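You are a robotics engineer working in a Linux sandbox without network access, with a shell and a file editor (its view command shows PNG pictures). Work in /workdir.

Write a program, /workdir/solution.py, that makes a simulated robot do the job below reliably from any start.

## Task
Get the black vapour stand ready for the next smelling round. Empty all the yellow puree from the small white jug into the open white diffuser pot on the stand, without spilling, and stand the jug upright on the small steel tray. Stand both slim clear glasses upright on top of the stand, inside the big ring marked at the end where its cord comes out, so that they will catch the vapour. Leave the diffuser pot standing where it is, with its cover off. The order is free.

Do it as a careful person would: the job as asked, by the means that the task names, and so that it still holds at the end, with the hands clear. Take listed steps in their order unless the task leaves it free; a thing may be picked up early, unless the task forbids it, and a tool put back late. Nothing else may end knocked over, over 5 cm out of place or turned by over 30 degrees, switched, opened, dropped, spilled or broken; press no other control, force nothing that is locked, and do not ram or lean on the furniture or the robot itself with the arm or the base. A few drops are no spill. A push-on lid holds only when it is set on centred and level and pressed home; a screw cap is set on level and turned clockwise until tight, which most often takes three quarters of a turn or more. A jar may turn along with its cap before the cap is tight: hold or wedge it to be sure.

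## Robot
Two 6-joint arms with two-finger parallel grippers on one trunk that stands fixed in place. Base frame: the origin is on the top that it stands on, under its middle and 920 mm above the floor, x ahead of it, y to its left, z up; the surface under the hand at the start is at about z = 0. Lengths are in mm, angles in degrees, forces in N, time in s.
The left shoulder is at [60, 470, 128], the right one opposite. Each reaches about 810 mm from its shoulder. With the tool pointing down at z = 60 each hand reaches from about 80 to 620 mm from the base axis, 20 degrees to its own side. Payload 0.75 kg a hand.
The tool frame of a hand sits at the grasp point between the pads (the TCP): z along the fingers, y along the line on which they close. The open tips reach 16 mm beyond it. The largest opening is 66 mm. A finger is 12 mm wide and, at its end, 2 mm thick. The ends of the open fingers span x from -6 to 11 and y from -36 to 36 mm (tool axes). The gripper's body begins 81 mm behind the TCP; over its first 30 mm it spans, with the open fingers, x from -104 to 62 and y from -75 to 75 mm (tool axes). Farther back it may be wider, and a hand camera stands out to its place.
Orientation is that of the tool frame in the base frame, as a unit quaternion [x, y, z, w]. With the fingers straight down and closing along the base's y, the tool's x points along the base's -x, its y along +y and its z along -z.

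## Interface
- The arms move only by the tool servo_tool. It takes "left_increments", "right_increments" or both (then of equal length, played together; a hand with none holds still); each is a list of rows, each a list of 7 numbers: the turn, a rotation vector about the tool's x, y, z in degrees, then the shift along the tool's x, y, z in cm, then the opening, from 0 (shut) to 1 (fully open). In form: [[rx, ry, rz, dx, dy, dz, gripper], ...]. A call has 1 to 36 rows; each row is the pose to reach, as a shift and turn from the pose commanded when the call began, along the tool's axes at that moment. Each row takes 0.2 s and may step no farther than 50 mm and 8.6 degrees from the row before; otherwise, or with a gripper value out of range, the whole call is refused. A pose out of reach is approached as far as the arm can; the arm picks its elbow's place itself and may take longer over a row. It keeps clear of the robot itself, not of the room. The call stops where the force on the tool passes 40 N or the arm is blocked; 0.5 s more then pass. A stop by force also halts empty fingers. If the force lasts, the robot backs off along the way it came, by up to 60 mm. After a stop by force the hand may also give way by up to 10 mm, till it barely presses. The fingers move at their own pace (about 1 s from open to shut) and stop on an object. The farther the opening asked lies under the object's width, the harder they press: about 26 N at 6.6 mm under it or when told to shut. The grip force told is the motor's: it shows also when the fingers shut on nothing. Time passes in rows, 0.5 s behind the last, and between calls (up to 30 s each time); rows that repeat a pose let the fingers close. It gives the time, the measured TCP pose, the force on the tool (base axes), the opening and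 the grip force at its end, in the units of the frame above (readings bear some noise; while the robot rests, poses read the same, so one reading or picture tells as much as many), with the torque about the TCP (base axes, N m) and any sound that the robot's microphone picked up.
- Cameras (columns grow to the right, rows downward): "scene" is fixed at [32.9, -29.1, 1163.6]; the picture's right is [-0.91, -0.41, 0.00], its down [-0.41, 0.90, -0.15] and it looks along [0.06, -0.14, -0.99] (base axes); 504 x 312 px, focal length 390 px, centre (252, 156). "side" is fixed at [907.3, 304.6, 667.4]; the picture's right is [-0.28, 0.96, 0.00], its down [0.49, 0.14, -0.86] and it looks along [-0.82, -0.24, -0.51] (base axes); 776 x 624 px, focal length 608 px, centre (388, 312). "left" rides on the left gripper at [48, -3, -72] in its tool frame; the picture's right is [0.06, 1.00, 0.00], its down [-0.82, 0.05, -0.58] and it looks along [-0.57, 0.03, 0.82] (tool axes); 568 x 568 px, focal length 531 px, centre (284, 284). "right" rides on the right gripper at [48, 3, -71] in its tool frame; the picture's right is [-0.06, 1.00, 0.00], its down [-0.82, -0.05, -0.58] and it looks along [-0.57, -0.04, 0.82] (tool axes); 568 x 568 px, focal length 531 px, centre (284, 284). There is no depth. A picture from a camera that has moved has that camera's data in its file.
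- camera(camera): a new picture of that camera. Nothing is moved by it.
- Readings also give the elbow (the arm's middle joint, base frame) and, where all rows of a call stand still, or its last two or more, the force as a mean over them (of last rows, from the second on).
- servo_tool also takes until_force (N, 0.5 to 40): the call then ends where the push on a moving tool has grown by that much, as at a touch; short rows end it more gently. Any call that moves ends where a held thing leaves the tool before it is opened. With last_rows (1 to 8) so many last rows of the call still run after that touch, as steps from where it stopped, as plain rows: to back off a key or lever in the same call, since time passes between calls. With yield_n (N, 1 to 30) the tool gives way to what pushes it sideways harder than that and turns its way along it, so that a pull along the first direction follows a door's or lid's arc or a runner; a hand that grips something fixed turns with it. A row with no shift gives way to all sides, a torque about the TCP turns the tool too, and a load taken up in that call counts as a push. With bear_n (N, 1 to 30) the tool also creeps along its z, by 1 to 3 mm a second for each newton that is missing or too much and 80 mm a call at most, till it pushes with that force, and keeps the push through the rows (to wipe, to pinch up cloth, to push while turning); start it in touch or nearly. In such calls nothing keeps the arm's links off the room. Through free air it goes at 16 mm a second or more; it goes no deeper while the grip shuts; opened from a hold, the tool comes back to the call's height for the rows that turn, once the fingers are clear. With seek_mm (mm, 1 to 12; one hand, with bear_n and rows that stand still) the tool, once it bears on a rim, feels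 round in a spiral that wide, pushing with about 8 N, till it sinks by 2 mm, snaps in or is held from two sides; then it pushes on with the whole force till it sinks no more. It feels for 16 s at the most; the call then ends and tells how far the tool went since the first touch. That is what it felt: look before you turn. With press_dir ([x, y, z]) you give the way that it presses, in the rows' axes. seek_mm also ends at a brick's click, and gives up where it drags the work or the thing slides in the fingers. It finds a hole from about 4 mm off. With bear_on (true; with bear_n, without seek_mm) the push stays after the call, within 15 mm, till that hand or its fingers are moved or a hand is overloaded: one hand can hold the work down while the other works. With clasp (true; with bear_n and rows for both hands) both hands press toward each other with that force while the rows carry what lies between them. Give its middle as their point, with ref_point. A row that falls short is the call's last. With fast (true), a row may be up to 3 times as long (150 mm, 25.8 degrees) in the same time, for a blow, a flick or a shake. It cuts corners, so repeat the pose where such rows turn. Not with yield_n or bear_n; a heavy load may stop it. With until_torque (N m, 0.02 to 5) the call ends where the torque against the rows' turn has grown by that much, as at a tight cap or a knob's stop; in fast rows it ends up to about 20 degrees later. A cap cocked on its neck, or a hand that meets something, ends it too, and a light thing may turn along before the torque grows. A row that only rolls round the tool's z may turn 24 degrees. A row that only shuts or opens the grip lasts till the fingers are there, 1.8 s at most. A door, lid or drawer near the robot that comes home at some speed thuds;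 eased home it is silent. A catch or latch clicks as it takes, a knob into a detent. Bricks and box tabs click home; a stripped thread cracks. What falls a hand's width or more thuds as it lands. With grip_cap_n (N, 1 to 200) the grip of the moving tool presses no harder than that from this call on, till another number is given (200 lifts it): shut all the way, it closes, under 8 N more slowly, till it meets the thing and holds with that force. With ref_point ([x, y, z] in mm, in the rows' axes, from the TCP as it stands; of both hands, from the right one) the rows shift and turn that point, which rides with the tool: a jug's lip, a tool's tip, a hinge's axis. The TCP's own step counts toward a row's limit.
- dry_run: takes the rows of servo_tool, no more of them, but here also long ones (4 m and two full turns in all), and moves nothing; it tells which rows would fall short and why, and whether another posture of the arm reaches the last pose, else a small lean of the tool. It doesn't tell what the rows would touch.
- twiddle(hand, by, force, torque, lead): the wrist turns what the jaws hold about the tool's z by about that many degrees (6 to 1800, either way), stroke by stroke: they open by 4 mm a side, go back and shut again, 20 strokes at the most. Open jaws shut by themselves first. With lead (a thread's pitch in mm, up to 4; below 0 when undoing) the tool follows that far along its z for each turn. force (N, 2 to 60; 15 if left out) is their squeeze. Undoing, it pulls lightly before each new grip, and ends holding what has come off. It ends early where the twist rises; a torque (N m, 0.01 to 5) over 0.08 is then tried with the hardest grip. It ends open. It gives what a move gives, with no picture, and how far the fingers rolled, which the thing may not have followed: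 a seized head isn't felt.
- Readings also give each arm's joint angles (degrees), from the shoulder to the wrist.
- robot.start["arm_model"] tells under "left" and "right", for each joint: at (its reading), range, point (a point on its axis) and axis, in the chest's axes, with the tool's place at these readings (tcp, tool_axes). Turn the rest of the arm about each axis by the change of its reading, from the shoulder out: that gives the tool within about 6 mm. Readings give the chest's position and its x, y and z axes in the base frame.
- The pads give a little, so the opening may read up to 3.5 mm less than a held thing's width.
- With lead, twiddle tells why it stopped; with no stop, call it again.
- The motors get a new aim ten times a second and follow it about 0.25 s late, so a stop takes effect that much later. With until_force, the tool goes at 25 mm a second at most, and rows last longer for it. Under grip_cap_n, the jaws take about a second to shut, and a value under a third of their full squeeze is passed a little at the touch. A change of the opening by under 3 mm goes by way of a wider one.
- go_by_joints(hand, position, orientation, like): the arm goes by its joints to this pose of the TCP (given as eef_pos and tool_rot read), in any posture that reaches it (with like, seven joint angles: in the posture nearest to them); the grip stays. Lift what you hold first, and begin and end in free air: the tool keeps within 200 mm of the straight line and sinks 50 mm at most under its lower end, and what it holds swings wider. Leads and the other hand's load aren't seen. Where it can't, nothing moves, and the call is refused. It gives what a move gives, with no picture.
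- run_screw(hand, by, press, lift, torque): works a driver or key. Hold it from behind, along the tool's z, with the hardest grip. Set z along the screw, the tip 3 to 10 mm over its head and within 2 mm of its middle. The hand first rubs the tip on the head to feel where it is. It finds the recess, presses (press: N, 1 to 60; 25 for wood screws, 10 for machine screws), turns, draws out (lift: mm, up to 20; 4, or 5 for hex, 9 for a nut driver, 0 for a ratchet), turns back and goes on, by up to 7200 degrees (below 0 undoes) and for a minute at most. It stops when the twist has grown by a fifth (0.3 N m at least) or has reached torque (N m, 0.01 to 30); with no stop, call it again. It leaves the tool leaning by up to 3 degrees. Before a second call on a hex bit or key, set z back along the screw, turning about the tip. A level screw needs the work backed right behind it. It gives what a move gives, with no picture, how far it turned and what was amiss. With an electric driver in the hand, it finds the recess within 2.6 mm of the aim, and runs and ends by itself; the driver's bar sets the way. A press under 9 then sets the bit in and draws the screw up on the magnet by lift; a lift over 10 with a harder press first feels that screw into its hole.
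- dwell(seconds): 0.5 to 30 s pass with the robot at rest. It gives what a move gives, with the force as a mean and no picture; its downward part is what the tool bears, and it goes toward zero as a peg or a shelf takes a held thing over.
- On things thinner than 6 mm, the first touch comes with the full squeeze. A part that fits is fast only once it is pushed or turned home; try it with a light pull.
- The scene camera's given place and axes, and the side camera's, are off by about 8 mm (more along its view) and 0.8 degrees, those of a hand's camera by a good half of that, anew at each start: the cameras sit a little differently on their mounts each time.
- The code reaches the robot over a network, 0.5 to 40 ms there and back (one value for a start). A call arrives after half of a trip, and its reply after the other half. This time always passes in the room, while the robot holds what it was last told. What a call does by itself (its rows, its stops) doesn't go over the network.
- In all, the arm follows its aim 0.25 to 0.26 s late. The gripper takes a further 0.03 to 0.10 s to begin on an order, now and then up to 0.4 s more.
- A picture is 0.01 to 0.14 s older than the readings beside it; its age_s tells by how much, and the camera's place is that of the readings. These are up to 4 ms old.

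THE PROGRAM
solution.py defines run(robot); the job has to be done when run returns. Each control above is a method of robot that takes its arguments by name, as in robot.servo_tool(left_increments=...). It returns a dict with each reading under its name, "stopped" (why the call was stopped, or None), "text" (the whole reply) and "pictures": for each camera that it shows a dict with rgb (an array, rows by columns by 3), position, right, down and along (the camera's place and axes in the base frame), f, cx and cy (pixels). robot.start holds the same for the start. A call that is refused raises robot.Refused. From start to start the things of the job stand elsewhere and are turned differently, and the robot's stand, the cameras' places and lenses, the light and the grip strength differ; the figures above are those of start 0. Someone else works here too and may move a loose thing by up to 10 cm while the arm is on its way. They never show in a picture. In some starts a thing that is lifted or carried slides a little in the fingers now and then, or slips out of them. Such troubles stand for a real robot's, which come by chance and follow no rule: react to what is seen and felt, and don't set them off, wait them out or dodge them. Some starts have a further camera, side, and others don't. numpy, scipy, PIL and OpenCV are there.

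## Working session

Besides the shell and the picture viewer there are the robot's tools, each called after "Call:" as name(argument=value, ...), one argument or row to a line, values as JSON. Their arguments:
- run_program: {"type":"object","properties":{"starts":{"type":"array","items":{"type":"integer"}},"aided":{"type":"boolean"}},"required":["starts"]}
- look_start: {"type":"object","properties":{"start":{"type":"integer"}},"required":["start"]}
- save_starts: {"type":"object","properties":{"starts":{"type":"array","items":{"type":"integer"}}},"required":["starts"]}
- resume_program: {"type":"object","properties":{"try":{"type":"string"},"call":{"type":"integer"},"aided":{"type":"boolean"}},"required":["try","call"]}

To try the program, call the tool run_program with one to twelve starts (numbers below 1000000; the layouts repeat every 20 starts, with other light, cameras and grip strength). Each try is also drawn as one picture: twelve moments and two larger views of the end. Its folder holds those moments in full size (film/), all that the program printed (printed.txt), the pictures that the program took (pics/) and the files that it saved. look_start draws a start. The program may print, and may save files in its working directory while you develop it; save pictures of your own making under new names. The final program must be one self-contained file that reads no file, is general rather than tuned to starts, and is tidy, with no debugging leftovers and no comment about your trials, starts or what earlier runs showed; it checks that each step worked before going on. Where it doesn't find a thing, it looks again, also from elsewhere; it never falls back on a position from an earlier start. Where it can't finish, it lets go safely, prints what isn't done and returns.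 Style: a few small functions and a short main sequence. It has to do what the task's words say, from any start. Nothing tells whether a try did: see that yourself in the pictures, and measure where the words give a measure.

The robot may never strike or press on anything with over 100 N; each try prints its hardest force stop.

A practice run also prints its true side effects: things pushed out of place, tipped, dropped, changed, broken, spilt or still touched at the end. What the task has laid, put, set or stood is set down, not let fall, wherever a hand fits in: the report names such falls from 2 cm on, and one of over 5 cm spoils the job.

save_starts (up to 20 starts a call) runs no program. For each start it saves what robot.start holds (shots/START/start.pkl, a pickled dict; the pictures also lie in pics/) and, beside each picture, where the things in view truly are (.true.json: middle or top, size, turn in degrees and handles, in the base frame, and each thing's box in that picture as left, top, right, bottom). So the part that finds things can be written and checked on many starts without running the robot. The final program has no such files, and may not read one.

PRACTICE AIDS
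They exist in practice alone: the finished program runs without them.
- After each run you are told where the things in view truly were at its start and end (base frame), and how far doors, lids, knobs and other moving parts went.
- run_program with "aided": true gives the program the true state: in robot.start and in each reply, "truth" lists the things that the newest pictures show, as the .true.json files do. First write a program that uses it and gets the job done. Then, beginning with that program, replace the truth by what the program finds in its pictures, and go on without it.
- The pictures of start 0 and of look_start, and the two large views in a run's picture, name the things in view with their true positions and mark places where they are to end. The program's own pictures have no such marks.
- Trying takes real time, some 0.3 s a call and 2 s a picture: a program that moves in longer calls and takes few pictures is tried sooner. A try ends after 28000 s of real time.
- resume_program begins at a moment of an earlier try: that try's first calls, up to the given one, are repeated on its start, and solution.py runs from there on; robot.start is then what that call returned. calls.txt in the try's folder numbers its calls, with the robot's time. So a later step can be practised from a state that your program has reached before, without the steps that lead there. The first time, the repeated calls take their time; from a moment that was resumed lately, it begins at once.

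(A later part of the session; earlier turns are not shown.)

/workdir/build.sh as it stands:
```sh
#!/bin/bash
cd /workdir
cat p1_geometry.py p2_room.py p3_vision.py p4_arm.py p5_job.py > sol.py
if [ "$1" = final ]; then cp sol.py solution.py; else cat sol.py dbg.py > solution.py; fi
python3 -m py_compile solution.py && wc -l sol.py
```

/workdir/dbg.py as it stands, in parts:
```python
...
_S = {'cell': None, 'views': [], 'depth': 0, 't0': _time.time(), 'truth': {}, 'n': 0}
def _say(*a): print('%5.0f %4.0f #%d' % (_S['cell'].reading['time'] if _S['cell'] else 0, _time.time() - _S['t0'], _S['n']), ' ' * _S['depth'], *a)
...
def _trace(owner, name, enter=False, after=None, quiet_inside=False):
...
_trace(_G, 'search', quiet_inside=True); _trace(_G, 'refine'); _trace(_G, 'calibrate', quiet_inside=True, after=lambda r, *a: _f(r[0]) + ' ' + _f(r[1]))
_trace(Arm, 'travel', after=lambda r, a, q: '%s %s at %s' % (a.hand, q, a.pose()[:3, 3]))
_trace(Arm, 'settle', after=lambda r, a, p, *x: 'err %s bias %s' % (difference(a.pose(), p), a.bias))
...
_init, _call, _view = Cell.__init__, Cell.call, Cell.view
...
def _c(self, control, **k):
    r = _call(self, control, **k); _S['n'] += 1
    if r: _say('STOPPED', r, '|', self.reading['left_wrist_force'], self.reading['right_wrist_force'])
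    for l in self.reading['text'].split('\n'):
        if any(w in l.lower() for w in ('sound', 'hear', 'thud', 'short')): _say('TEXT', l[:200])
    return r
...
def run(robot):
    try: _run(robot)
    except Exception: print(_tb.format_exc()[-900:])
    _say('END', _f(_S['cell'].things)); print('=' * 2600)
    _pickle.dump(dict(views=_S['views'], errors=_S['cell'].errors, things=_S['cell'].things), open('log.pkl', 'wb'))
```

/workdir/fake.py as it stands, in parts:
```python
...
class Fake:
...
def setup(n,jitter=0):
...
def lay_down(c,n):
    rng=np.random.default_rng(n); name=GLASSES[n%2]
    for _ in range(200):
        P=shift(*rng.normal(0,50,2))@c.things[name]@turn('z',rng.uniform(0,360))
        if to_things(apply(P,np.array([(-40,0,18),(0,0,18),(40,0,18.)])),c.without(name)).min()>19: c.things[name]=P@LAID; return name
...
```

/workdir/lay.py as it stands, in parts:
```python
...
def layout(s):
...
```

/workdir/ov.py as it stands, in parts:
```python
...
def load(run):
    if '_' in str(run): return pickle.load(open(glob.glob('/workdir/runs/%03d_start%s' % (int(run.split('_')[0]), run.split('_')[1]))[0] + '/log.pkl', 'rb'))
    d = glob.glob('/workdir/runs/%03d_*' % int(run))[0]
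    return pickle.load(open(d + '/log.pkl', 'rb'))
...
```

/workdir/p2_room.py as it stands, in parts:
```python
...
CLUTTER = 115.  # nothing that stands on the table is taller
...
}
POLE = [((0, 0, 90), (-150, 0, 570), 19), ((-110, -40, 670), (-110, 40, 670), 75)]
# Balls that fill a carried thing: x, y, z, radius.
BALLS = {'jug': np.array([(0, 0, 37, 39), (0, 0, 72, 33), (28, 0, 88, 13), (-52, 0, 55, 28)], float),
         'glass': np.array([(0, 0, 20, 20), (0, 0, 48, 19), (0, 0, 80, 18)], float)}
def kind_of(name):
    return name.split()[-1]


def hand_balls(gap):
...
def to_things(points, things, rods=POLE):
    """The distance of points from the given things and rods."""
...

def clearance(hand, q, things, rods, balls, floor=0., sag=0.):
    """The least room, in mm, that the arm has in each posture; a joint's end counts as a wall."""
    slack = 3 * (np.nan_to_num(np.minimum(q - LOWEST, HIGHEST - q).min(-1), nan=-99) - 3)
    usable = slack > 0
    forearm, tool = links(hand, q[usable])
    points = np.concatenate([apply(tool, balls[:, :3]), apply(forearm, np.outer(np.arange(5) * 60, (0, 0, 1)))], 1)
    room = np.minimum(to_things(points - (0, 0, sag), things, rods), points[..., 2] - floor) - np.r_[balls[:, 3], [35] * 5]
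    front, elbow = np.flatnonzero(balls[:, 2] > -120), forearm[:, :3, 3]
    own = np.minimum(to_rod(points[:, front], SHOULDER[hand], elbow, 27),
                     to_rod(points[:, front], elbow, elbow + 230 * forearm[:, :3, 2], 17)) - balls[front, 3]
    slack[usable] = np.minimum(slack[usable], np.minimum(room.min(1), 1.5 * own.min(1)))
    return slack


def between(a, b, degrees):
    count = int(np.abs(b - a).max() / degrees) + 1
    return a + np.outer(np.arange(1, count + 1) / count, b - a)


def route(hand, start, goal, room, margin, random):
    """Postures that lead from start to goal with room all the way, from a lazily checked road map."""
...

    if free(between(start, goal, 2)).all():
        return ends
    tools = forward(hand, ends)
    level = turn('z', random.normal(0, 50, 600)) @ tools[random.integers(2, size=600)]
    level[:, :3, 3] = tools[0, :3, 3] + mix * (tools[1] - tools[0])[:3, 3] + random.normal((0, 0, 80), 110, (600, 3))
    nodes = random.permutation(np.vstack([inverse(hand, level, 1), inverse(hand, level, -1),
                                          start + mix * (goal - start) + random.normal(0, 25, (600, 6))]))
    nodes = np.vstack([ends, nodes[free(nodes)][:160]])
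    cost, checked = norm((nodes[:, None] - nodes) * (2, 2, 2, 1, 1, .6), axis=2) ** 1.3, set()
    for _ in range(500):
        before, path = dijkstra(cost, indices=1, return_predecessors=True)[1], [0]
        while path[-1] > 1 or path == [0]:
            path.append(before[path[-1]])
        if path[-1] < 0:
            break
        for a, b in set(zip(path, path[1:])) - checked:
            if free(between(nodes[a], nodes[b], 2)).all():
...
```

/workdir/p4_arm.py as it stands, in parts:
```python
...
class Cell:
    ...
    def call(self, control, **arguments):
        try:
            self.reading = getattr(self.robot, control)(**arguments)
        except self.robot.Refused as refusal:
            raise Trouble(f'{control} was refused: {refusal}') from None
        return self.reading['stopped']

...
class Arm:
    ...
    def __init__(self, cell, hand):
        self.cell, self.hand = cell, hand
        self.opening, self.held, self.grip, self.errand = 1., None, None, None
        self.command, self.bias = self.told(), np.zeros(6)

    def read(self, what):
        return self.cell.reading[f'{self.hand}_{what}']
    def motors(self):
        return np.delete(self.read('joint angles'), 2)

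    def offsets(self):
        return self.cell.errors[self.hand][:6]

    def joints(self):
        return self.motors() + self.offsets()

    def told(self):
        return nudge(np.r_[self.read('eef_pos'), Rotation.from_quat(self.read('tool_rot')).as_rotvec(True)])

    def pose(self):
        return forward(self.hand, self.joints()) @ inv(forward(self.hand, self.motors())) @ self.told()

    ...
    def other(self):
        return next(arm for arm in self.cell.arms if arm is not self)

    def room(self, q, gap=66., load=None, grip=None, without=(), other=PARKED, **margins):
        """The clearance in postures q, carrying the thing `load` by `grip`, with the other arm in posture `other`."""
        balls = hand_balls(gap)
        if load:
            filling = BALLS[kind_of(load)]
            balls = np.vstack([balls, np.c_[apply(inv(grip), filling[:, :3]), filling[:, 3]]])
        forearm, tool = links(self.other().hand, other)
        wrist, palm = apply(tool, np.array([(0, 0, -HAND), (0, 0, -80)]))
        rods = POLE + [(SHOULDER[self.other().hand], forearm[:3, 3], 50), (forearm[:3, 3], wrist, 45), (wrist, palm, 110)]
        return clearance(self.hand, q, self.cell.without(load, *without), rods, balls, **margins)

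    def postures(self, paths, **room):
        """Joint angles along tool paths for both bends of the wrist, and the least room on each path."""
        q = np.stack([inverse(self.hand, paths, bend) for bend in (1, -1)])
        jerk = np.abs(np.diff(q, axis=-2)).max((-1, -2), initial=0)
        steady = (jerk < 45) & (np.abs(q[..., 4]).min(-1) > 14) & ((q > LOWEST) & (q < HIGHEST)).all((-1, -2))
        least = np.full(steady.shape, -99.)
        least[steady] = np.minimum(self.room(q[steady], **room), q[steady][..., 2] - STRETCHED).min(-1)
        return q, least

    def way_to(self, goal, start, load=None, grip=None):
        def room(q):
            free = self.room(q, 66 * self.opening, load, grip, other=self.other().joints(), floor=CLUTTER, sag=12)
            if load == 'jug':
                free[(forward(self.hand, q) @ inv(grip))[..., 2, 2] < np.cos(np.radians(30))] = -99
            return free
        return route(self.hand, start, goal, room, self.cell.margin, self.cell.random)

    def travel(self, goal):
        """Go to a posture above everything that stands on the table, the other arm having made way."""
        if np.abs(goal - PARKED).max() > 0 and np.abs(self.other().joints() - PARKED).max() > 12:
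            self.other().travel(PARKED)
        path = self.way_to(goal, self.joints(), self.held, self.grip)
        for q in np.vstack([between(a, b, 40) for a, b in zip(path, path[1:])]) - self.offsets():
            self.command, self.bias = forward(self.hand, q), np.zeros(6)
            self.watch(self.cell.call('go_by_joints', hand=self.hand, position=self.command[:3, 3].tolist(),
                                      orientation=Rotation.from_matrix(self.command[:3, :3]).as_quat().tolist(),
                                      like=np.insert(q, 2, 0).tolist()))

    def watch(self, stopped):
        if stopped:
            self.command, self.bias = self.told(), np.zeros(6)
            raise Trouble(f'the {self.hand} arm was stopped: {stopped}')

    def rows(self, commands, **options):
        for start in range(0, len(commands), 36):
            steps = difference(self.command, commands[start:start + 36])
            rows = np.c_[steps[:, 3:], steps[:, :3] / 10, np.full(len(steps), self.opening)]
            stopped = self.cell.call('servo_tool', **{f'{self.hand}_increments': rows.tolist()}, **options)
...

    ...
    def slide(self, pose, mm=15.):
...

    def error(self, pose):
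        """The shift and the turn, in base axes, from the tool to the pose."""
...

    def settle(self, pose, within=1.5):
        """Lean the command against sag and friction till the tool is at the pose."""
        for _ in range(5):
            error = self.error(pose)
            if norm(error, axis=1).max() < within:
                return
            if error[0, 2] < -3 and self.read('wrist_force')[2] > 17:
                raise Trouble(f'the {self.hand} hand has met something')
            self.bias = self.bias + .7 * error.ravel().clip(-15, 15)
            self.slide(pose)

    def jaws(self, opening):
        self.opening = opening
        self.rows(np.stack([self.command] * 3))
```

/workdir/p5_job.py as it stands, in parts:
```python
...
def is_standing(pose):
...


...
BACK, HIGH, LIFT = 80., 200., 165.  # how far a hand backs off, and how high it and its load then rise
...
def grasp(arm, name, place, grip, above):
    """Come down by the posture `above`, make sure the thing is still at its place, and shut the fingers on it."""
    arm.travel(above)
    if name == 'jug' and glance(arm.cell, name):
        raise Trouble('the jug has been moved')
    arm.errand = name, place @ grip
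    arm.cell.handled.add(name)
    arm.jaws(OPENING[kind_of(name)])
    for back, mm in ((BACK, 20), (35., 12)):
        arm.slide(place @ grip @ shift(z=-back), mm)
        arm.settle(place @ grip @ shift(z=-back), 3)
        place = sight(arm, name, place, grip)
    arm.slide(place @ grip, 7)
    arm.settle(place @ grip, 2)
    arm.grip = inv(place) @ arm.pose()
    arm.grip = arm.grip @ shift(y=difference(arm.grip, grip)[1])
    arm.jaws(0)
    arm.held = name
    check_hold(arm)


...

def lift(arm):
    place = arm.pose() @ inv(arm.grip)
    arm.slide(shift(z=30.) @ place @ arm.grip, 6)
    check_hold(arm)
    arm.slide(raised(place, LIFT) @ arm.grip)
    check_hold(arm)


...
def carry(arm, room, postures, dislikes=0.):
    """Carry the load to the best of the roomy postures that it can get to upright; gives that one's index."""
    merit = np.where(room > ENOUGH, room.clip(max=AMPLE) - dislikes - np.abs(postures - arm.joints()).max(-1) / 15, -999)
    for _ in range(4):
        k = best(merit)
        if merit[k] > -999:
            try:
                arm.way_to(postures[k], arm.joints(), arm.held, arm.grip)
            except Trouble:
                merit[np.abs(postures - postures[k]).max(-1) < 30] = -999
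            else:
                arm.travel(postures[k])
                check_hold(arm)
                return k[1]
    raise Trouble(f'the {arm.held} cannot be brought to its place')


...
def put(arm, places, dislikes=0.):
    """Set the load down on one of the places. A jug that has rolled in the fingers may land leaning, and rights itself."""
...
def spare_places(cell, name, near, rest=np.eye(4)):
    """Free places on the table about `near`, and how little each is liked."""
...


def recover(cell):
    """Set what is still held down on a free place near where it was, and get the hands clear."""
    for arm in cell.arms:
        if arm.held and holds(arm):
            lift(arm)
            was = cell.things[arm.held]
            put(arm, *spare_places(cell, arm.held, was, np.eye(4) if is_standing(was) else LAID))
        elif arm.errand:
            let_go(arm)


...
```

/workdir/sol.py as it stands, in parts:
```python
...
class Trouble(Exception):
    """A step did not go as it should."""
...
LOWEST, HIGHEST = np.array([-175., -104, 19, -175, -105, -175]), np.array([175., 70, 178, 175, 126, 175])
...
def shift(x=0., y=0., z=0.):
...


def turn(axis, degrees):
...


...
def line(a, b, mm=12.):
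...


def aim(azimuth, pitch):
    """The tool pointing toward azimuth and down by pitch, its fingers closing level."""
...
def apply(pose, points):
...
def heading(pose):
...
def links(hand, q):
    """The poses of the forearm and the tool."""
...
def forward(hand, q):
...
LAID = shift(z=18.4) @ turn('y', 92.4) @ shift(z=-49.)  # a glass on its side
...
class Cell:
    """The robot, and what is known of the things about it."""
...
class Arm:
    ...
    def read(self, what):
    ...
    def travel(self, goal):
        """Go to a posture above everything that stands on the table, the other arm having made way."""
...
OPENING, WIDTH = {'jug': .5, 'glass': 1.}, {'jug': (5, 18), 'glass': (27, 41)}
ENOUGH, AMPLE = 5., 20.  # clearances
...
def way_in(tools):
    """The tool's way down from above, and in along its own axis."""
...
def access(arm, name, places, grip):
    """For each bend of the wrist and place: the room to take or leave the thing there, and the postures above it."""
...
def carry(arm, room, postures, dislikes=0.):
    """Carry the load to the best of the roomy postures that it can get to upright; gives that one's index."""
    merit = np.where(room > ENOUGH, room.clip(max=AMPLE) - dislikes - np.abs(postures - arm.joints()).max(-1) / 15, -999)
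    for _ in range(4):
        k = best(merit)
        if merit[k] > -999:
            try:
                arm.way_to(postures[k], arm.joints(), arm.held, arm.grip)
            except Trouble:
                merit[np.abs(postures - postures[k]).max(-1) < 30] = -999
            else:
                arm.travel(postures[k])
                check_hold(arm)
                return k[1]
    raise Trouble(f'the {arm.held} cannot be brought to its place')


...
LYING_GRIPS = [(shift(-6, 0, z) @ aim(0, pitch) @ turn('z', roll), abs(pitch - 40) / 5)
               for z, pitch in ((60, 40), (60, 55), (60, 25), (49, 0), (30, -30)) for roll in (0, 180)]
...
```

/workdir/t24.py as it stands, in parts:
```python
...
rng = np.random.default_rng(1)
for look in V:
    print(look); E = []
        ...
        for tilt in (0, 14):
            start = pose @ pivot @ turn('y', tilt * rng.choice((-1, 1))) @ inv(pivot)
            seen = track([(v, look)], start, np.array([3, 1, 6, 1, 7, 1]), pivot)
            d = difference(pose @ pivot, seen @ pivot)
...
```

```bash
cd /workdir && python3 - <<'EOF'
s = open('t24.py').read()
s = s.replace("for look in V:", "for look in ['glass']:").replace("np.array([3, 1, 6, 1, 7, 1])", "np.array([2, 1, 9, .7, 1, .7])")
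s = s.replace("start = pose @ pivot @ turn('y', tilt * rng.choice((-1, 1))) @ inv(pivot)", "start = pose @ shift(z=tilt)")
open('t24.py', 'w').write(s)
EOF
OMP_NUM_THREADS=1 python3 t24.py; python3 -c "
import pickle; print([c[0] for c in pickle.load(open('/workdir/heldglass.pkl','rb'))][:3])"
```

```text
24
glass
[[ -3 -23  -1   1  -1   0   0  -2  -2  -1   1  -1  -1  -1  -1   0   0   0  -1  -1  -2   0  -1  -1]
 [  0   0   0   0   0   0   0   0   0   0   0   0   0   0   0   1   1   0   0   0   0   0   0   0]
 [ 55  24  52  37  52  51  36  46  59  58  41  54  47  56  56  51  45  43  49  60  41  38  58  52]
 [ 53  59  53  49  48  51  54  41  60  60  38  56  53  57  52  50  47  41  57  58  48  42  51  39]
 [ -2 -23  -1   1   0   0   0  -2  -2  -1   1  -1  -1   0   0   0  -1   0  -2   0  -1   0  -1  -1]
 [  0   0   0   0   0   0   0   0   0   0   0   0   0   0   0   1   0   0   0   0   0   0   0   0]
 [ 25  23  19  17  18  18  18  16  17  19  15  15  25  27  24  18  26  22  26  23  29  28  31  27]
 [ 52  61  53  50  48  51  55  41  60  60  38  55  53  55  55  50  45  42  57  58  46  42  52  41]]
['009_start2_28', '009_start2_36', '009_start3_41']
```

```bash
cd /workdir && for i in 1 2 3 4 5; do cp p${i}_*.py old/p${i}_v11.py; done && python3 - <<'EOF'
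def sub(f, a, b):
    s = open(f).read(); assert s.count(a) == 1, (f, a, s.count(a)); open(f, 'w').write(s.replace(a, b))
f = 'p2_room.py'
sub(f, "POLE = [((0, 0, 90), (-150, 0, 570), 19), ((-110, -40, 670), (-110, 40, 670), 75)]\n",
 "POLE = [((0, 0, 90), (-150, 0, 570), 21), ((-110, -40, 670), (-110, 40, 670), 75)]\n"
 "FEET = [((89, y, 21), (-116, y, -4), 117) for y in (-470, 470)]  # the robot keeps its hands this far off the arms' feet\n")
sub(f, '''def clearance(hand, q, things, rods, balls, floor=0., sag=0.):
    """The least room, in mm, that the arm has in each posture; a joint's end counts as a wall."""
    slack = 3 * (np.nan_to_num(np.minimum(q - LOWEST, HIGHEST - q).min(-1), nan=-99) - 3)
    usable = slack > 0
    forearm, tool = links(hand, q[usable])
''', '''def clearance(hand, q, things, rods, gap, load, floor=0., sag=0.):
    """The least room, in mm, that the arm and its load's balls have in each posture; a joint's end counts as a wall."""
    slack = 3 * (np.nan_to_num(np.minimum(q - LOWEST, HIGHEST - q).min(-1), nan=-99) - 3)
    usable, bare = slack > 0, hand_balls(gap)
    (forearm, tool), balls = links(hand, q[usable]), np.vstack([bare, load])
''')
sub(f, '''    slack[usable] = np.minimum(slack[usable], np.minimum(room.min(1), 1.5 * own.min(1)))
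''', '''    feet = to_things(points[:, :len(bare)], {}, FEET) - bare[:, 3]
    slack[usable] = np.min([slack[usable], room.min(1), 1.5 * own.min(1), feet.min(1)], 0)
''')
sub(f, "    nodes = np.vstack([ends, nodes[free(nodes)][:160]])\n", "    nodes = np.vstack([ends, nodes[free(nodes) & (np.abs(nodes[:, 4]) > 12)][:160]])\n")
f = 'p4_arm.py'
sub(f, "        self.command, self.bias = self.told(), np.zeros(6)\n\n    def read", "        self.command, self.bias, self.shunned = self.told(), np.zeros(6), []\n\n    def read")
sub(f, '''        balls = hand_balls(gap)
        if load:
            filling = BALLS[kind_of(load)]
            balls = np.vstack([balls, np.c_[apply(inv(grip), filling[:, :3]), filling[:, 3]]])
''', '''        balls = BALLS[kind_of(load)] if load else np.empty((0, 4))
        if load:
            balls = np.c_[apply(inv(grip), balls[:, :3]), balls[:, 3]]
''')
sub(f, "rods, balls, **margins)", "rods, gap, balls, **margins)")
sub(f, '''        least = np.full(steady.shape, -99.)
''', '''        for posture in self.shunned:
            steady &= np.abs(q - posture).max(-1).min(-1) > 10
        least = np.full(steady.shape, -99.)
''')
sub(f, '''        def room(q):
            free = self.room(q, 66 * self.opening, load, grip, other=self.other().joints(), floor=CLUTTER, sag=12)
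            if load == 'jug':
                free[(forward(self.hand, q) @ inv(grip))[..., 2, 2] < np.cos(np.radians(30))] = -99
            return free
        return route(self.hand, start, goal, room, self.cell.margin, self.cell.random)
''', '''        """Postures that lead to the goal, with the load tilted no more than it must be."""
        def tilt(q):
            return np.degrees(np.arccos((forward(self.hand, q) @ inv(self.grip))[..., 2, 2].clip(-1, 1))) if self.held else 0

        def room(q):
            free = self.room(q, 66 * self.opening, self.held, self.grip, other=self.other().joints(), floor=CLUTTER, sag=12)
            return np.where(tilt(q) > max(30, tilt(start) + 15, tilt(goal) + 15), -99, free)

        start = self.joints()
        return route(self.hand, start, goal, room, self.cell.margin, self.cell.random)
''')
sub(f, "def way_to(self, goal, start, load=None, grip=None):", "def way_to(self, goal):")
sub(f, '''        path = self.way_to(goal, self.joints(), self.held, self.grip)
        for q in np.vstack([between(a, b, 40) for a, b in zip(path, path[1:])]) - self.offsets():
            self.command, self.bias = forward(self.hand, q), np.zeros(6)
            self.watch(self.cell.call('go_by_joints', hand=self.hand, position=self.command[:3, 3].tolist(),
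                                      orientation=Rotation.from_matrix(self.command[:3, :3]).as_quat().tolist(),
                                      like=np.insert(q, 2, 0).tolist()))

    def watch(self, stopped):
        if stopped:
            self.command, self.bias = self.told(), np.zeros(6)
            raise Trouble(f'the {self.hand} arm was stopped: {stopped}')
''', '''        path = self.way_to(goal)
        for q in np.vstack([between(a, b, 40) for a, b in zip(path, path[1:])]):
            if abs(q[4]) > 6:
                self.swing(q - self.offsets())

    def swing(self, motors):
        """Turn the joints straight to these readings; by rows where the robot will not do it in one."""
        tool, self.bias = forward(self.hand, motors), np.zeros(6)
        try:
            stopped = self.cell.call('go_by_joints', hand=self.hand, position=tool[:3, 3].tolist(), like=np.insert(motors, 2, 0).tolist(),
                                     orientation=Rotation.from_matrix(tool[:3, :3]).as_quat().tolist())
        except Trouble:
            self.rows(np.vstack([line(self.command, self.told()), forward(self.hand, between(self.motors(), motors, 2))]))
        else:
            self.command = tool
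            self.watch(stopped)
        if np.abs(self.motors() - motors).max() > 25:
            raise Trouble(f'the {self.hand} arm has not come to its posture')

    def watch(self, stopped):
        if stopped:
            self.command, self.bias = self.told(), np.zeros(6)
            self.shunned.append(self.joints())
            raise Trouble(f'the {self.hand} arm was stopped: {stopped}')
''')
sub(f, '''            self.slide(pose)

    def jaws''', '''            self.slide(pose)
        if norm(self.error(pose)[0]) > within + 6:
            self.shunned.append(self.joints())
            raise Trouble(f'the {self.hand} hand does not get to its place')

    def jaws''')
f = 'p5_job.py'
sub(f, "arm.way_to(postures[k], arm.joints(), arm.held, arm.grip)", "arm.way_to(postures[k])")
sub(f, "np.array([3, 1, 6, 1, 7, 1])", "np.array([2, 1, 9, .7, 1, .7])")
sub(f, "    arm.jaws(0)\n    arm.held = name\n", "    arm.jaws(0)\n    arm.held, arm.cell.things[name] = name, place\n")
sub(f, '''            lift(arm)
            was = cell.things[arm.held]
            put(arm, *spare_places(cell, arm.held, was, np.eye(4) if is_standing(was) else LAID))
''', '''            if (arm.pose() @ inv(arm.grip))[2, 3] < LIFT - 40:
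                lift(arm)
            was = cell.things[arm.held]
            places, dislikes = spare_places(cell, arm.held, was, np.eye(4) if is_standing(was) else LAID)
            put(arm, np.vstack([was[None], places]), np.r_[0, dislikes])
''')
sub(f, '"""Set what is still held down on a free place near where it was, and get the hands clear."""', '"""Set what is still held down where it was or on a free place nearby, and get the hands clear."""')
EOF
./build.sh; cat fake.py
```

```text
1274 sol.py
"""Kinematic stand-in for planning tests."""
import sys,time,sol
from sol import *
from dev import start
from lay import layout
np.set_printoptions(precision=0,suppress=True,linewidth=200)
class Fake:
    class Refused(Exception): pass
    def __init__(s,n):
        s.start=dict(start(n)); s.r=dict(s.start); s.calls=0; s.q={h:np.delete(s.r[h+'_joint angles'],2) for h in SHOULDER}; s.path=0
    def put(s,h,q):
        s.path+=np.abs(q-s.q[h]).max(); s.q[h]=q; T=forward(h,q); s.r=dict(s.r); s.calls+=1
        s.r.update({h+'_joint angles':np.insert(q,2,0),h+'_eef_pos':T[:3,3],h+'_tool_rot':Rotation.from_matrix(T[:3,:3]).as_quat(),'stopped':None}); return s.r
    def go_by_joints(s,hand,position,orientation,like): return s.put(hand,np.delete(like,2))
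    def dwell(s,seconds): return s.r
    def servo_tool(s,**k):
        h=[h for h in SHOULDER if h+'_increments' in k][0]; rows=np.array(k[h+'_increments']); T=forward(h,s.q[h])@nudge(np.c_[rows[:,3:6]*10,rows[:,:3]])
        q=inverse(h,T,np.sign(s.q[h][4]))
        if not ((q>LOWEST)&(q<HIGHEST)).all(): print('   LIMIT',q[[0,-1]])
        return s.put(h,q[-1])
def setup(n,jitter=0):
    r=Fake(n); c=Cell(r); o=layout(n); c.margin=25; rng=np.random.default_rng(n)
    c.things.update({'stand':o['stand'],'pot':o['pot'],'tray':o['tray'],'jug':o['jug'],'first glass':o['glass1'],'second glass':o['glass2']})
    if jitter:
        name=['jug','first glass','second glass','tray','jug'][(n//20)%5]
        for _ in range(100):
            a=rng.uniform(0,7); P=shift(np.cos(a)*jitter,np.sin(a)*jitter)@c.things[name]
            pts=apply(P,np.array({'jug':[(0,0,5),(-40,0,50)],'tray':[(0,0,5)],'glass':[(0,0,5)]}[kind_of(name)],float))
            if to_things(pts,c.without(name)).min()>{'jug':50,'tray':95,'glass':35}[kind_of(name)] and apply(inv(o['stand']),pts)[0,1]>-330: c.things[name]=P; break
    return r,c
log=[]
sol.check_hold=lambda a:None; sol.feel=lambda a:None; sol.sight=lambda a,n,p,g:p; sol.is_full=lambda *a:True; sol.holds=lambda a:True; sol.glance=lambda *a:False; sol.find=lambda *a:None; sol.refine=lambda v,k,p,*a:(1,p); Arm.view=lambda s:None
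def _down(arm,place): arm.errand=arm.held,place@arm.grip; arm.slide(place@arm.grip); log.append('put r%.0f t%.0f'%(apart(place,arm.cell.things['stand']@RING),np.degrees(np.arccos(place[2,2].clip(-1,1)))))
sol.set_down=_down
_g=sol.grasp
def _grasp(arm,name,place,grip,above): _g(arm,name,place,grip,above); log.append('| %s %s p%.0f c%.0f'%(arm.hand[0],name[:3],np.degrees(np.arcsin(-grip[2,2])),arm.room(arm.joints()[None],66*OPENING[kind_of(name)],without=[name])[0]))
sol.grasp=_grasp
def lay_down(c,n):
    rng=np.random.default_rng(n); name=GLASSES[n%2]
    for _ in range(200):
        P=shift(*rng.normal(0,50,2))@c.things[name]@turn('z',rng.uniform(0,360))
        if to_things(apply(P,np.array([(-40,0,18),(0,0,18),(40,0,18.)])),c.without(name)).min()>19: c.things[name]=P@LAID; return name
if __name__=='__main__' and sys.argv[-1]=='lying':
  for n in eval(sys.argv[1]):
    r,c=setup(n%40,0); log.clear(); t0=time.time(); c.things['jug']=shift(*c.things['tray'][:2,3],4); name=lay_down(c,n)
    log.append('gap %.0f'%(to_things(apply(c.things[name],upright(10,49,90.)),c.without(name)).min()-19))
    try:
        for k in range(5):
            if serve_glass(c,name): break
        else: log.append('NOT DONE')
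    except Trouble as e: log.append('TROUBLE %s'%e)
    print(n,*log,'%.0fs'%(time.time()-t0))
elif __name__=='__main__':
  for n in eval(sys.argv[1]):
    r,c=setup(n%40,0) if len(sys.argv)<3 else setup(n,float(sys.argv[2])); log.clear(); t0=time.time()
    try:
        serve_jug(c)
        for g in('first glass','second glass'): serve_glass(c,g)
        for a in c.arms: a.travel(PARKED)
    except Trouble as e: log.append('TROUBLE %s'%e)
    print(n,*log,'calls',r.calls,'%.0fs'%(time.time()-t0))
```

```bash
cd /workdir && cat > sub.py <<'EOF'
def sub(f, a, b):
    import glob
    f = glob.glob('/workdir/p%d_*.py' % f)[0]
    s = open(f).read(); assert s.count(a) == 1, (f, a, s.count(a)); open(f, 'w').write(s.replace(a, b))
EOF
python3 - <<'EOF'
from sub import sub
sub(5, "    usable = arm.room(q, floor=CLUTTER) > arm.cell.margin\n", "    usable = (arm.room(q, floor=CLUTTER) > arm.cell.margin) & (q[:, 4] > 12)\n")
sub(5, '''def move_glass(cell''', '''def laying_places(cell, name):
    """Places to lay a fallen glass on, from which a hand can stand it up."""
    places, dislikes = spare_places(cell, name, cell.things[name], LAID)
    room = np.max([access(arm, name, places, grip)[0] for arm in cell.arms for grip, _ in LYING_GRIPS[:2]], (0, 1))
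    return places[room > ENOUGH + 2], dislikes[room > ENOUGH + 2]


def move_glass(cell''')
sub(5, "or move_glass(cell, name, *spare_places(cell, name, ring, LAID))):", "or move_glass(cell, name, *laying_places(cell, name))):")
EOF
./build.sh; python3 - <<'EOF'
s = open('/workdir/fake.py').read()
s = s.replace("log.append('gap %.0f'%", "log.append('%s y%.0f '%((c.things[name]@inv(LAID))[:2,3],heading(c.things[name]@inv(LAID)))+'gap %.0f'%")
open('/workdir/fake.py','w').write(s)
EOF
(OMP_NUM_THREADS=1 python3 fake.py 'range(24)' lying > ly.txt 2>&1 &) ; OMP_NUM_THREADS=1 python3 fake.py 'range(20)' 2>&1 | cut -c1-200; sleep 45; cut -c1-220 ly.txt
```

```text
1281 sol.py
0 | r jug p90 c71 | r jug p23 c23 put r234 t0 | r fir p90 c20 put r50 t0 | l sec p75 c44 put r72 t0 calls 97 6s
1 | r jug p16 c26 put r373 t0 | l fir p90 c24 put r50 t0 | l sec p75 c55 put r50 t0 calls 83 6s
2 | r jug p16 c26 put r261 t0 | l fir p90 c29 put r50 t0 | l sec p90 c55 put r62 t0 calls 76 6s
3 | r jug p90 c71 | r jug p16 c26 put r281 t0 | l fir p90 c23 put r50 t0 | l sec p90 c55 put r50 t0 calls 92 8s
4 | r jug p16 c23 put r236 t0 | l fir p90 c8 put r50 t0 | l sec p90 c36 put r50 t0 calls 79 14s
5 | r jug p30 c47 put r303 t0 | l fir p90 c29 put r50 t0 | l sec p90 c22 put r50 t0 calls 79 4s
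6 | r jug p38 c18 put r246 t0 | r fir p90 c22 put r72 t0 | l sec p90 c24 put r72 t0 calls 76 4s
7 | l jug p90 c35 | l jug p30 c22 put r300 t0 | l fir p90 c44 put r50 t0 | l sec p90 c24 put r30 t0 calls 107 11s
8 | r jug p90 c71 | r jug p23 c36 put r258 t0 | l fir p90 c36 put r50 t0 | l sec p90 c55 put r50 t0 calls 90 6s
9 | r jug p90 c54 | r jug p16 c26 put r289 t0 | r fir p75 c23 put r50 t0 | l sec p75 c22 put r72 t0 calls 90 10s
10 | r jug p90 c62 | r jug p16 c26 put r246 t0 | l fir p90 c20 put r72 t0 | l sec p90 c46 put r72 t0 calls 90 9s
11 | r jug p16 c26 put r262 t0 | l fir p90 c21 put r50 t0 | l sec p75 c16 put r50 t0 calls 77 9s
12 | r jug p30 c33 put r315 t0 | l fir p90 c23 put r50 t0 | l sec p90 c21 put r50 t0 calls 75 4s
13 | r jug p90 c30 | r jug p23 c27 put r348 t0 | r fir p90 c30 put r50 t0 | r sec p90 c20 put r50 t0 calls 99 7s
14 | r jug p16 c26 put r269 t0 | l fir p90 c22 put r50 t0 | l sec p90 c52 put r72 t0 calls 75 4s
15 | r jug p16 c26 put r272 t0 | l fir p90 c17 put r50 t0 | l sec p75 c42 put r50 t0 calls 77 6s
16 | r jug p23 c29 put r246 t0 | l fir p90 c23 put r50 t0 | l sec p90 c28 put r50 t0 calls 77 3s
17 | r jug p30 c45 put r210 t0 | l fir p90 c23 put r50 t0 | l sec p90 c22 put r72 t0 calls 76 5s
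18 | r jug p23 c36 put r343 t0 | l fir p90 c29 put r50 t0 | l sec p90 c55 put r72 t0 calls 71 5s
19 | r jug p16 c26 put r295 t0 | r fir p90 c28 put r62 t0 | l sec p90 c26 put r50 t0 calls 87 6s
0 [ 82. -70.] y15 gap 20 TROUBLE no hand can take the first glass 2s
1 [ 76. 227.] y52 gap 54 | l sec p25 c7 put r72 t0 2s
2 [82. 56.] y-67 gap 29 | l fir p-30 c7 put r203 t92 | l fir p40 c11 put r50 t0 5s
3 [ 47. 234.] y156 gap 71 | l sec p40 c11 put r30 t0 6s
4 [121. -65.] y136 gap 28 | r fir p-0 c7 put r209 t92 | r fir p40 c11 put r50 t0 6s
5 [ 52. 169.] y138 gap 72 | l sec p40 c11 put r50 t0 4s
6 [142. -23.] y119 gap 5 TROUBLE no hand can take the first glass 1s
7 [98. 85.] y-81 gap 43 | l sec p-0 c8 put r72 t0 2s
8 [ 21. 151.] y39 gap 51 TROUBLE no hand can take the first glass 2s
9 [ 96. 230.] y-143 gap 28 | l sec p40 c11 put r72 t0 3s
10 [116. -35.] y122 gap 24 | r fir p-0 c8 put r72 t0 2s
11 [116. 158.] y-26 gap -0 TROUBLE no hand can take the second glass 2s
12 [ 67. 138.] y68 gap 44 | l fir p25 c7 put r62 t0 2s
13 [104. -44.] y-67 gap 18 | r sec p-0 c8 put r72 t0 2s
14 [-131.   84.] y-163 gap 63 | l fir p-0 c8 put r319 t92 | l fir p40 c11 put r50 t0 4s
15 [ 19. 179.] y-154 gap 86 | l sec p40 c11 put r50 t0 4s
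16 [ 50. 116.] y34 gap 25 | l fir p25 c7 put r50 t0 4s
17 [ 55. 160.] y139 gap 34 | l sec p40 c11 put r50 t0 4s
18 [119. -45.] y101 gap 41 | r fir p-0 c6 put r326 t92 | l fir p40 c7 put r50 t0 5s
19 [ 66. 105.] y99 gap 27 | l sec p25 c9 put r62 t0 2s
20 [ 92. -42.] y26 gap 11 TROUBLE no hand can take the first glass 1s
21 [ 77. 262.] y-104 gap 46 | l sec p-0 c8 put r345 t92 | l sec p40 c11 put r50 t0 8s
22 [ 42. 154.] y-4 gap 65 | l fir p25 c7 put r50 t0 4s
23 [103. 268.] y46 gap 23 | l sec p-0 c7 put r342 t92 | l sec p40 c7 put r50 t0 8s
```

```bash
cd /workdir && cat > t25.py <<'EOF'
import sys; sys.argv = ['x']
from fake import *
for n in (0, 6, 8, 11, 20):
    r, c = setup(n); c.things['jug'] = shift(*c.things['tray'][:2, 3], 4); name = lay_down(c, n)
    print(n, {k: v[:2, 3] for k, v in c.things.items() if k != 'robot'})
    for op in (1., .8):
        sol.OPENING['glass'] = op
        G = [(z, p, roll, side, skew) for z in (25, 49, 60, 75) for p in (-45, -30, -15, 0, 15, 25, 40, 55) for roll in (0, 180) for side in (-15, 0, 15) for skew in (-20, 0, 20)]
        res = []
        for arm in c.arms:
            T = np.array([c.things[name] @ shift(-6 - abs(s) / 3, 0, z) @ turn('x', k) @ aim(s, p) @ turn('z', roll) for z, p, roll, s, k in G])
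            room = arm.postures(way_in(T), gap=66 * op, without=[name])[1].max(0)
            res += [(round(x), arm.hand[0], *g) for x, g in zip(room, G)]
        res.sort(reverse=True); print('  ', op, sum(x[0] > 5 for x in res), res[:4], [x for x in res if x[5] == 0 and x[6] == 0][:2])
EOF
OMP_NUM_THREADS=1 python3 t25.py
```

```text
0 {'stand': array([296.,  30.]), 'pot': array([252., -87.]), 'tray': array([ 252., -296.]), 'jug': array([ 252., -296.]), 'first glass': array([ 35., -82.]), 'second glass': array([ 66., 105.])}
   1.0 27 [(8, 'r', 25, 25, 180, 0, 20), (7, 'r', 60, 0, 180, 0, 0), (7, 'r', 60, 0, 0, 0, 0), (7, 'r', 60, -45, 180, 15, -20)] [(7, 'r', 60, 0, 180, 0, 0), (7, 'r', 60, 0, 0, 0, 0)]
   0.8 49 [(9, 'r', 60, -45, 180, 15, -20), (9, 'r', 49, -45, 180, 15, -20), (8, 'r', 75, -45, 180, 15, -20), (8, 'r', 25, 25, 180, 0, 20)] [(7, 'r', 60, 0, 180, 0, 0), (7, 'r', 60, 0, 0, 0, 0)]
6 {'stand': array([296.,  80.]), 'pot': array([295., -41.]), 'tray': array([ 260., -260.]), 'jug': array([ 260., -260.]), 'first glass': array([166., -66.]), 'second glass': array([133., 128.])}
   1.0 0 [(4, 'r', 75, -15, 180, -15, -20), (3, 'r', 75, 15, 180, 0, -20), (3, 'r', 75, 15, 0, 0, -20), (3, 'r', 75, 0, 180, -15, -20)] [(-3, 'l', 75, 15, 180, 0, 0), (-3, 'l', 75, 15, 0, 0, 0)]
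   0.8 0 [(5, 'r', 75, 0, 180, -15, -20), (5, 'r', 75, -15, 180, -15, 0), (5, 'r', 75, -15, 180, -15, -20), (5, 'r', 60, 15, 180, -15, -20)] [(-1, 'r', 75, 0, 180, 0, 0), (-1, 'r', 75, 0, 0, 0, 0)]
8 {'stand': array([296., 230.]), 'pot': array([263., 169.]), 'tray': array([ 259., -122.]), 'jug': array([ 259., -122.]), 'first glass': array([-17., 120.]), 'second glass': array([ -3., 246.])}
   1.0 59 [(11, 'l', 60, -45, 180, 0, 20), (11, 'l', 49, -45, 180, 0, 20), (9, 'l', 75, -30, 180, 0, 0), (9, 'l', 60, -30, 180, 0, 0)] [(9, 'l', 75, -30, 180, 0, 0), (9, 'l', 60, -30, 180, 0, 0)]
   0.8 101 [(11, 'l', 60, -45, 180, 0, 20), (11, 'l', 49, -45, 180, 0, 20), (10, 'l', 25, -45, 180, -15, 20), (9, 'l', 75, -30, 180, 0, 0)] [(9, 'l', 75, -30, 180, 0, 0), (9, 'l', 60, -30, 180, 0, 0)]
11 {'stand': array([296., 130.]), 'pot': array([289.,  99.]), 'tray': array([ 230., -220.]), 'jug': array([ 230., -220.]), 'first glass': array([49., 88.]), 'second glass': array([ 72., 179.])}
   1.0 40 [(12, 'l', 25, -45, 180, 0, 20), (12, 'l', 25, -45, 180, 0, 0), (11, 'l', 49, -45, 180, 0, 20), (10, 'l', 25, -30, 180, 0, 20)] [(12, 'l', 25, -45, 180, 0, 0), (9, 'l', 25, -45, 0, 0, 0)]
   0.8 71 [(12, 'l', 25, -45, 180, 0, 20), (12, 'l', 25, -45, 180, 0, 0), (11, 'l', 60, -45, 180, 0, 20), (11, 'l', 49, -45, 180, 0, 20)] [(12, 'l', 25, -45, 180, 0, 0), (9, 'l', 25, -45, 0, 0, 0)]
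20 {'stand': array([296.,  30.]), 'pot': array([252., -87.]), 'tray': array([ 252., -296.]), 'jug': array([ 252., -296.]), 'first glass': array([ 48., -64.]), 'second glass': array([ 66., 105.])}
   1.0 30 [(8, 'r', 25, 25, 180, 0, 20), (8, 'l', 25, 25, 180, 0, 20), (7, 'r', 60, 0, 180, 0, 0), (7, 'r', 60, 0, 0, 0, 20)] [(7, 'r', 60, 0, 180, 0, 0), (7, 'r', 60, 0, 0, 0, 0)]
   0.8 43 [(8, 'r', 25, 25, 180, 0, 20), (8, 'l', 25, 25, 180, 0, 20), (7, 'r', 60, 0, 180, 0, 0), (7, 'r', 60, 0, 0, 0, 20)] [(7, 'r', 60, 0, 180, 0, 0), (7, 'r', 60, 0, 0, 0, 0)]
```

```bash
cd /workdir && python3 - <<'EOF'
from sub import sub
sub(5, '''LYING_GRIPS = [(shift(-6, 0, z) @ aim(0, pitch) @ turn('z', roll), abs(pitch - 40) / 5)
               for z, pitch in ((60, 40), (60, 55), (60, 25), (49, 0), (30, -30)) for roll in (0, 180)]
''', '''LYING_GRIPS = [(shift(-6, 0, z) @ aim(0, pitch) @ turn('z', roll), abs(pitch - 40) / 6 + abs(z - 60) / 8)
               for z, pitch, roll in product((60, 45, 75, 25), (40, 55, 25, 10, 0, -25, -45), (0, 180))]
''')
EOF
./build.sh; (OMP_NUM_THREADS=1 python3 fake.py 'range(0,60,2)' lying > ly.txt 2>&1 &) ; OMP_NUM_THREADS=1 python3 fake.py 'range(1,60,2)' lying 2>&1 | grep -E "TROUBLE|NOT|LIMIT|Error|[0-9][0-9]s$" | cut -c1-200; sleep 30; grep -E "TROUBLE|NOT|LIMIT|Error|[0-9][0-9]s$" ly.txt | cut -c1-220; wc -l ly.txt
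```

```text
1281 sol.py
1 [ 76. 227.] y52 gap 54 | l sec p25 c7 put r72 t0 15s
3 [ 47. 234.] y156 gap 71 | l sec p40 c11 put r30 t0 13s
5 [ 52. 169.] y138 gap 72 | l sec p40 c11 put r50 t0 14s
7 [98. 85.] y-81 gap 43 | l sec p10 c9 put r312 t92 | r sec p40 c11 put r50 t0 32s
9 [ 96. 230.] y-143 gap 28 | l sec p40 c11 put r72 t0 11s
11 [116. 158.] y-26 gap -0 | l sec p-0 c6 put r405 t92 | l sec p40 c11 put r50 t0 20s
13 [104. -44.] y-67 gap 18 | r sec p10 c6 put r50 t0 10s
17 [ 55. 160.] y139 gap 34 | l sec p40 c11 put r50 t0 11s
21 [ 77. 262.] y-104 gap 46 | l sec p10 c5 put r50 t0 10s
23 [103. 268.] y46 gap 23 | l sec p10 c6 put r72 t0 14s
25 [ 49. 112.] y78 gap 13 | l sec p25 c9 put r50 t0 14s
27 [161. 109.] y44 gap 85 | l sec p40 c11 put r50 t0 15s
29 [103. 200.] y-138 gap 21 | l sec p25 c7 put r62 t0 11s
41 [ -3. 199.] y45 gap 92 | l sec p40 c11 put r50 t0 10s
43 [ 87. 291.] y7 gap 25 | l sec p10 c6 put r72 t0 11s
45 [ 73. 105.] y-79 gap 4 | l sec p-25 c9 put r335 t92 | l sec p40 c7 put r30 t0 18s
47 [65. 75.] y167 gap 14 | l sec p-25 c7 put r435 t92 | r sec p40 c7 put r62 t0 29s
59 [ 35. 135.] y42 gap 38 | l sec p40 c7 put r50 t0 14s
2 [82. 56.] y-67 gap 29 | l fir p-25 c8 put r406 t92 | l fir p40 c11 put r50 t0 17s
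4 [121. -65.] y136 gap 28 | r fir p10 c6 put r62 t0 16s
6 [142. -23.] y119 gap 5 TROUBLE no hand can take the first glass 2s
8 [ 21. 151.] y39 gap 51 | l fir p-25 c9 put r366 t92 | l fir p40 c7 put r50 t0 14s
12 [ 67. 138.] y68 gap 44 | l fir p25 c6 put r50 t0 16s
14 [-131.   84.] y-163 gap 63 | l fir p25 c10 put r50 t0 10s
16 [ 50. 116.] y34 gap 25 | l fir p25 c7 put r50 t0 18s
18 [119. -45.] y101 gap 41 | r fir p-0 c6 put r343 t92 | l fir p40 c7 put r50 t0 26s
30 [128. -11.] y-48 gap 11 | r fir p-0 c8 put r312 t92 | r fir p40 c10 put r72 t0 15s
32 [112. 124.] y136 gap 19 | l fir p40 c11 put r50 t0 10s
34 [ 18. 119.] y-172 gap 2 TROUBLE no hand can take the first glass 4s
36 [25. 70.] y-38 gap 1 TROUBLE no hand can take the first glass 5s
42 [88. 30.] y-51 gap 17 TROUBLE no hand can take the first glass 3s
44 [ 69. -34.] y-116 gap 6 TROUBLE no hand can take the first glass 3s
46 [124. -13.] y98 gap 28 TROUBLE no hand can take the first glass 2s
48 [ 54. 173.] y-175 gap 39 | l fir p-0 c9 put r179 t92 | l fir p40 c7 put r50 t0 15s
52 [26. 98.] y-173 gap 23 | l fir p-25 c5 put r259 t92 | l fir p40 c11 put r50 t0 15s
54 [-34.  92.] y29 gap 27 TROUBLE no hand can take the first glass 2s
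30 ly.txt
```

```bash
cd /workdir && (OMP_NUM_THREADS=1 python3 fake.py 'range(0,100,2)' 90 > ji.txt 2>&1 &) ; OMP_NUM_THREADS=1 timeout 560 python3 fake.py 'range(1,100,2)' 90 2>&1 | grep -E "TROUBLE|NOT|LIMIT|Error" | cut -c1-200; grep -E "TROUBLE|NOT|LIMIT|Error" ji.txt | cut -c1-220; wc -l ji.txt
```

```text
7 | l jug p90 c30 | l jug p23 c18 put r300 t0 | l fir p90 c44 put r50 t0 | l sec p90 c24 TROUBLE no free way for the left arm calls 85 15s
FileNotFoundError: [Errno 2] No such file or directory: '/workdir/shots/41/start.pkl'
FileNotFoundError: [Errno 2] No such file or directory: '/workdir/shots/40/start.pkl'
33 ji.txt
```

```bash
cd /workdir && python3 - <<'EOF'
from sub import sub
sub(4, '''        path = self.way_to(goal)
        for q in''', '''        self.go_along(self.way_to(goal))

    def go_along(self, path):
        for q in''')
sub(5, "                arm.way_to(postures[k])\n", "                path = arm.way_to(postures[k])\n")
sub(5, "                arm.travel(postures[k])\n", "                arm.go_along(path)\n")
s = open('/workdir/fake.py').read()
s = s.replace("r=Fake(n); c=Cell(r); o=layout(n)", "r=Fake(n%40); c=Cell(r); o=layout(n%40)")
open('/workdir/fake.py','w').write(s)
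s = open('/workdir/dbg.py').read()
s = s.replace("_trace(Arm, 'travel', after=lambda r, a, q: '%s %s at %s' % (a.hand, q, a.pose()[:3, 3]))", "_trace(Arm, 'go_along', after=lambda r, a, q: 'travel %s %d %s at %s' % (a.hand, len(q), q[-1], a.pose()[:3, 3]))")
s = s.replace("    r = _call(self, control, **k); _S['n'] += 1\n", "    try: r = _call(self, control, **k); _S['n'] += 1\n    except Trouble as e: _say('TEXT', e, k.get('like'), [a.motors() for a in self.arms]); raise\n")
s = s.replace("print('=' * 2600)", "print((' ' * 199 + '\\n') * 13 + '.')")
open('/workdir/dbg.py','w').write(s)
EOF
./build.sh; (OMP_NUM_THREADS=1 python3 fake.py 'range(0,100,2)' 90 > ji.txt 2>&1 &) ; OMP_NUM_THREADS=1 timeout 570 python3 fake.py 'range(1,100,2)' 90 2>&1 | grep -E "TROUBLE|NOT|LIMIT|Error" | cut -c1-200; grep -E "TROUBLE|NOT|LIMIT|Error" ji.txt | cut -c1-220; wc -l ji.txt
```

```text
1283 sol.py
50 ji.txt
```

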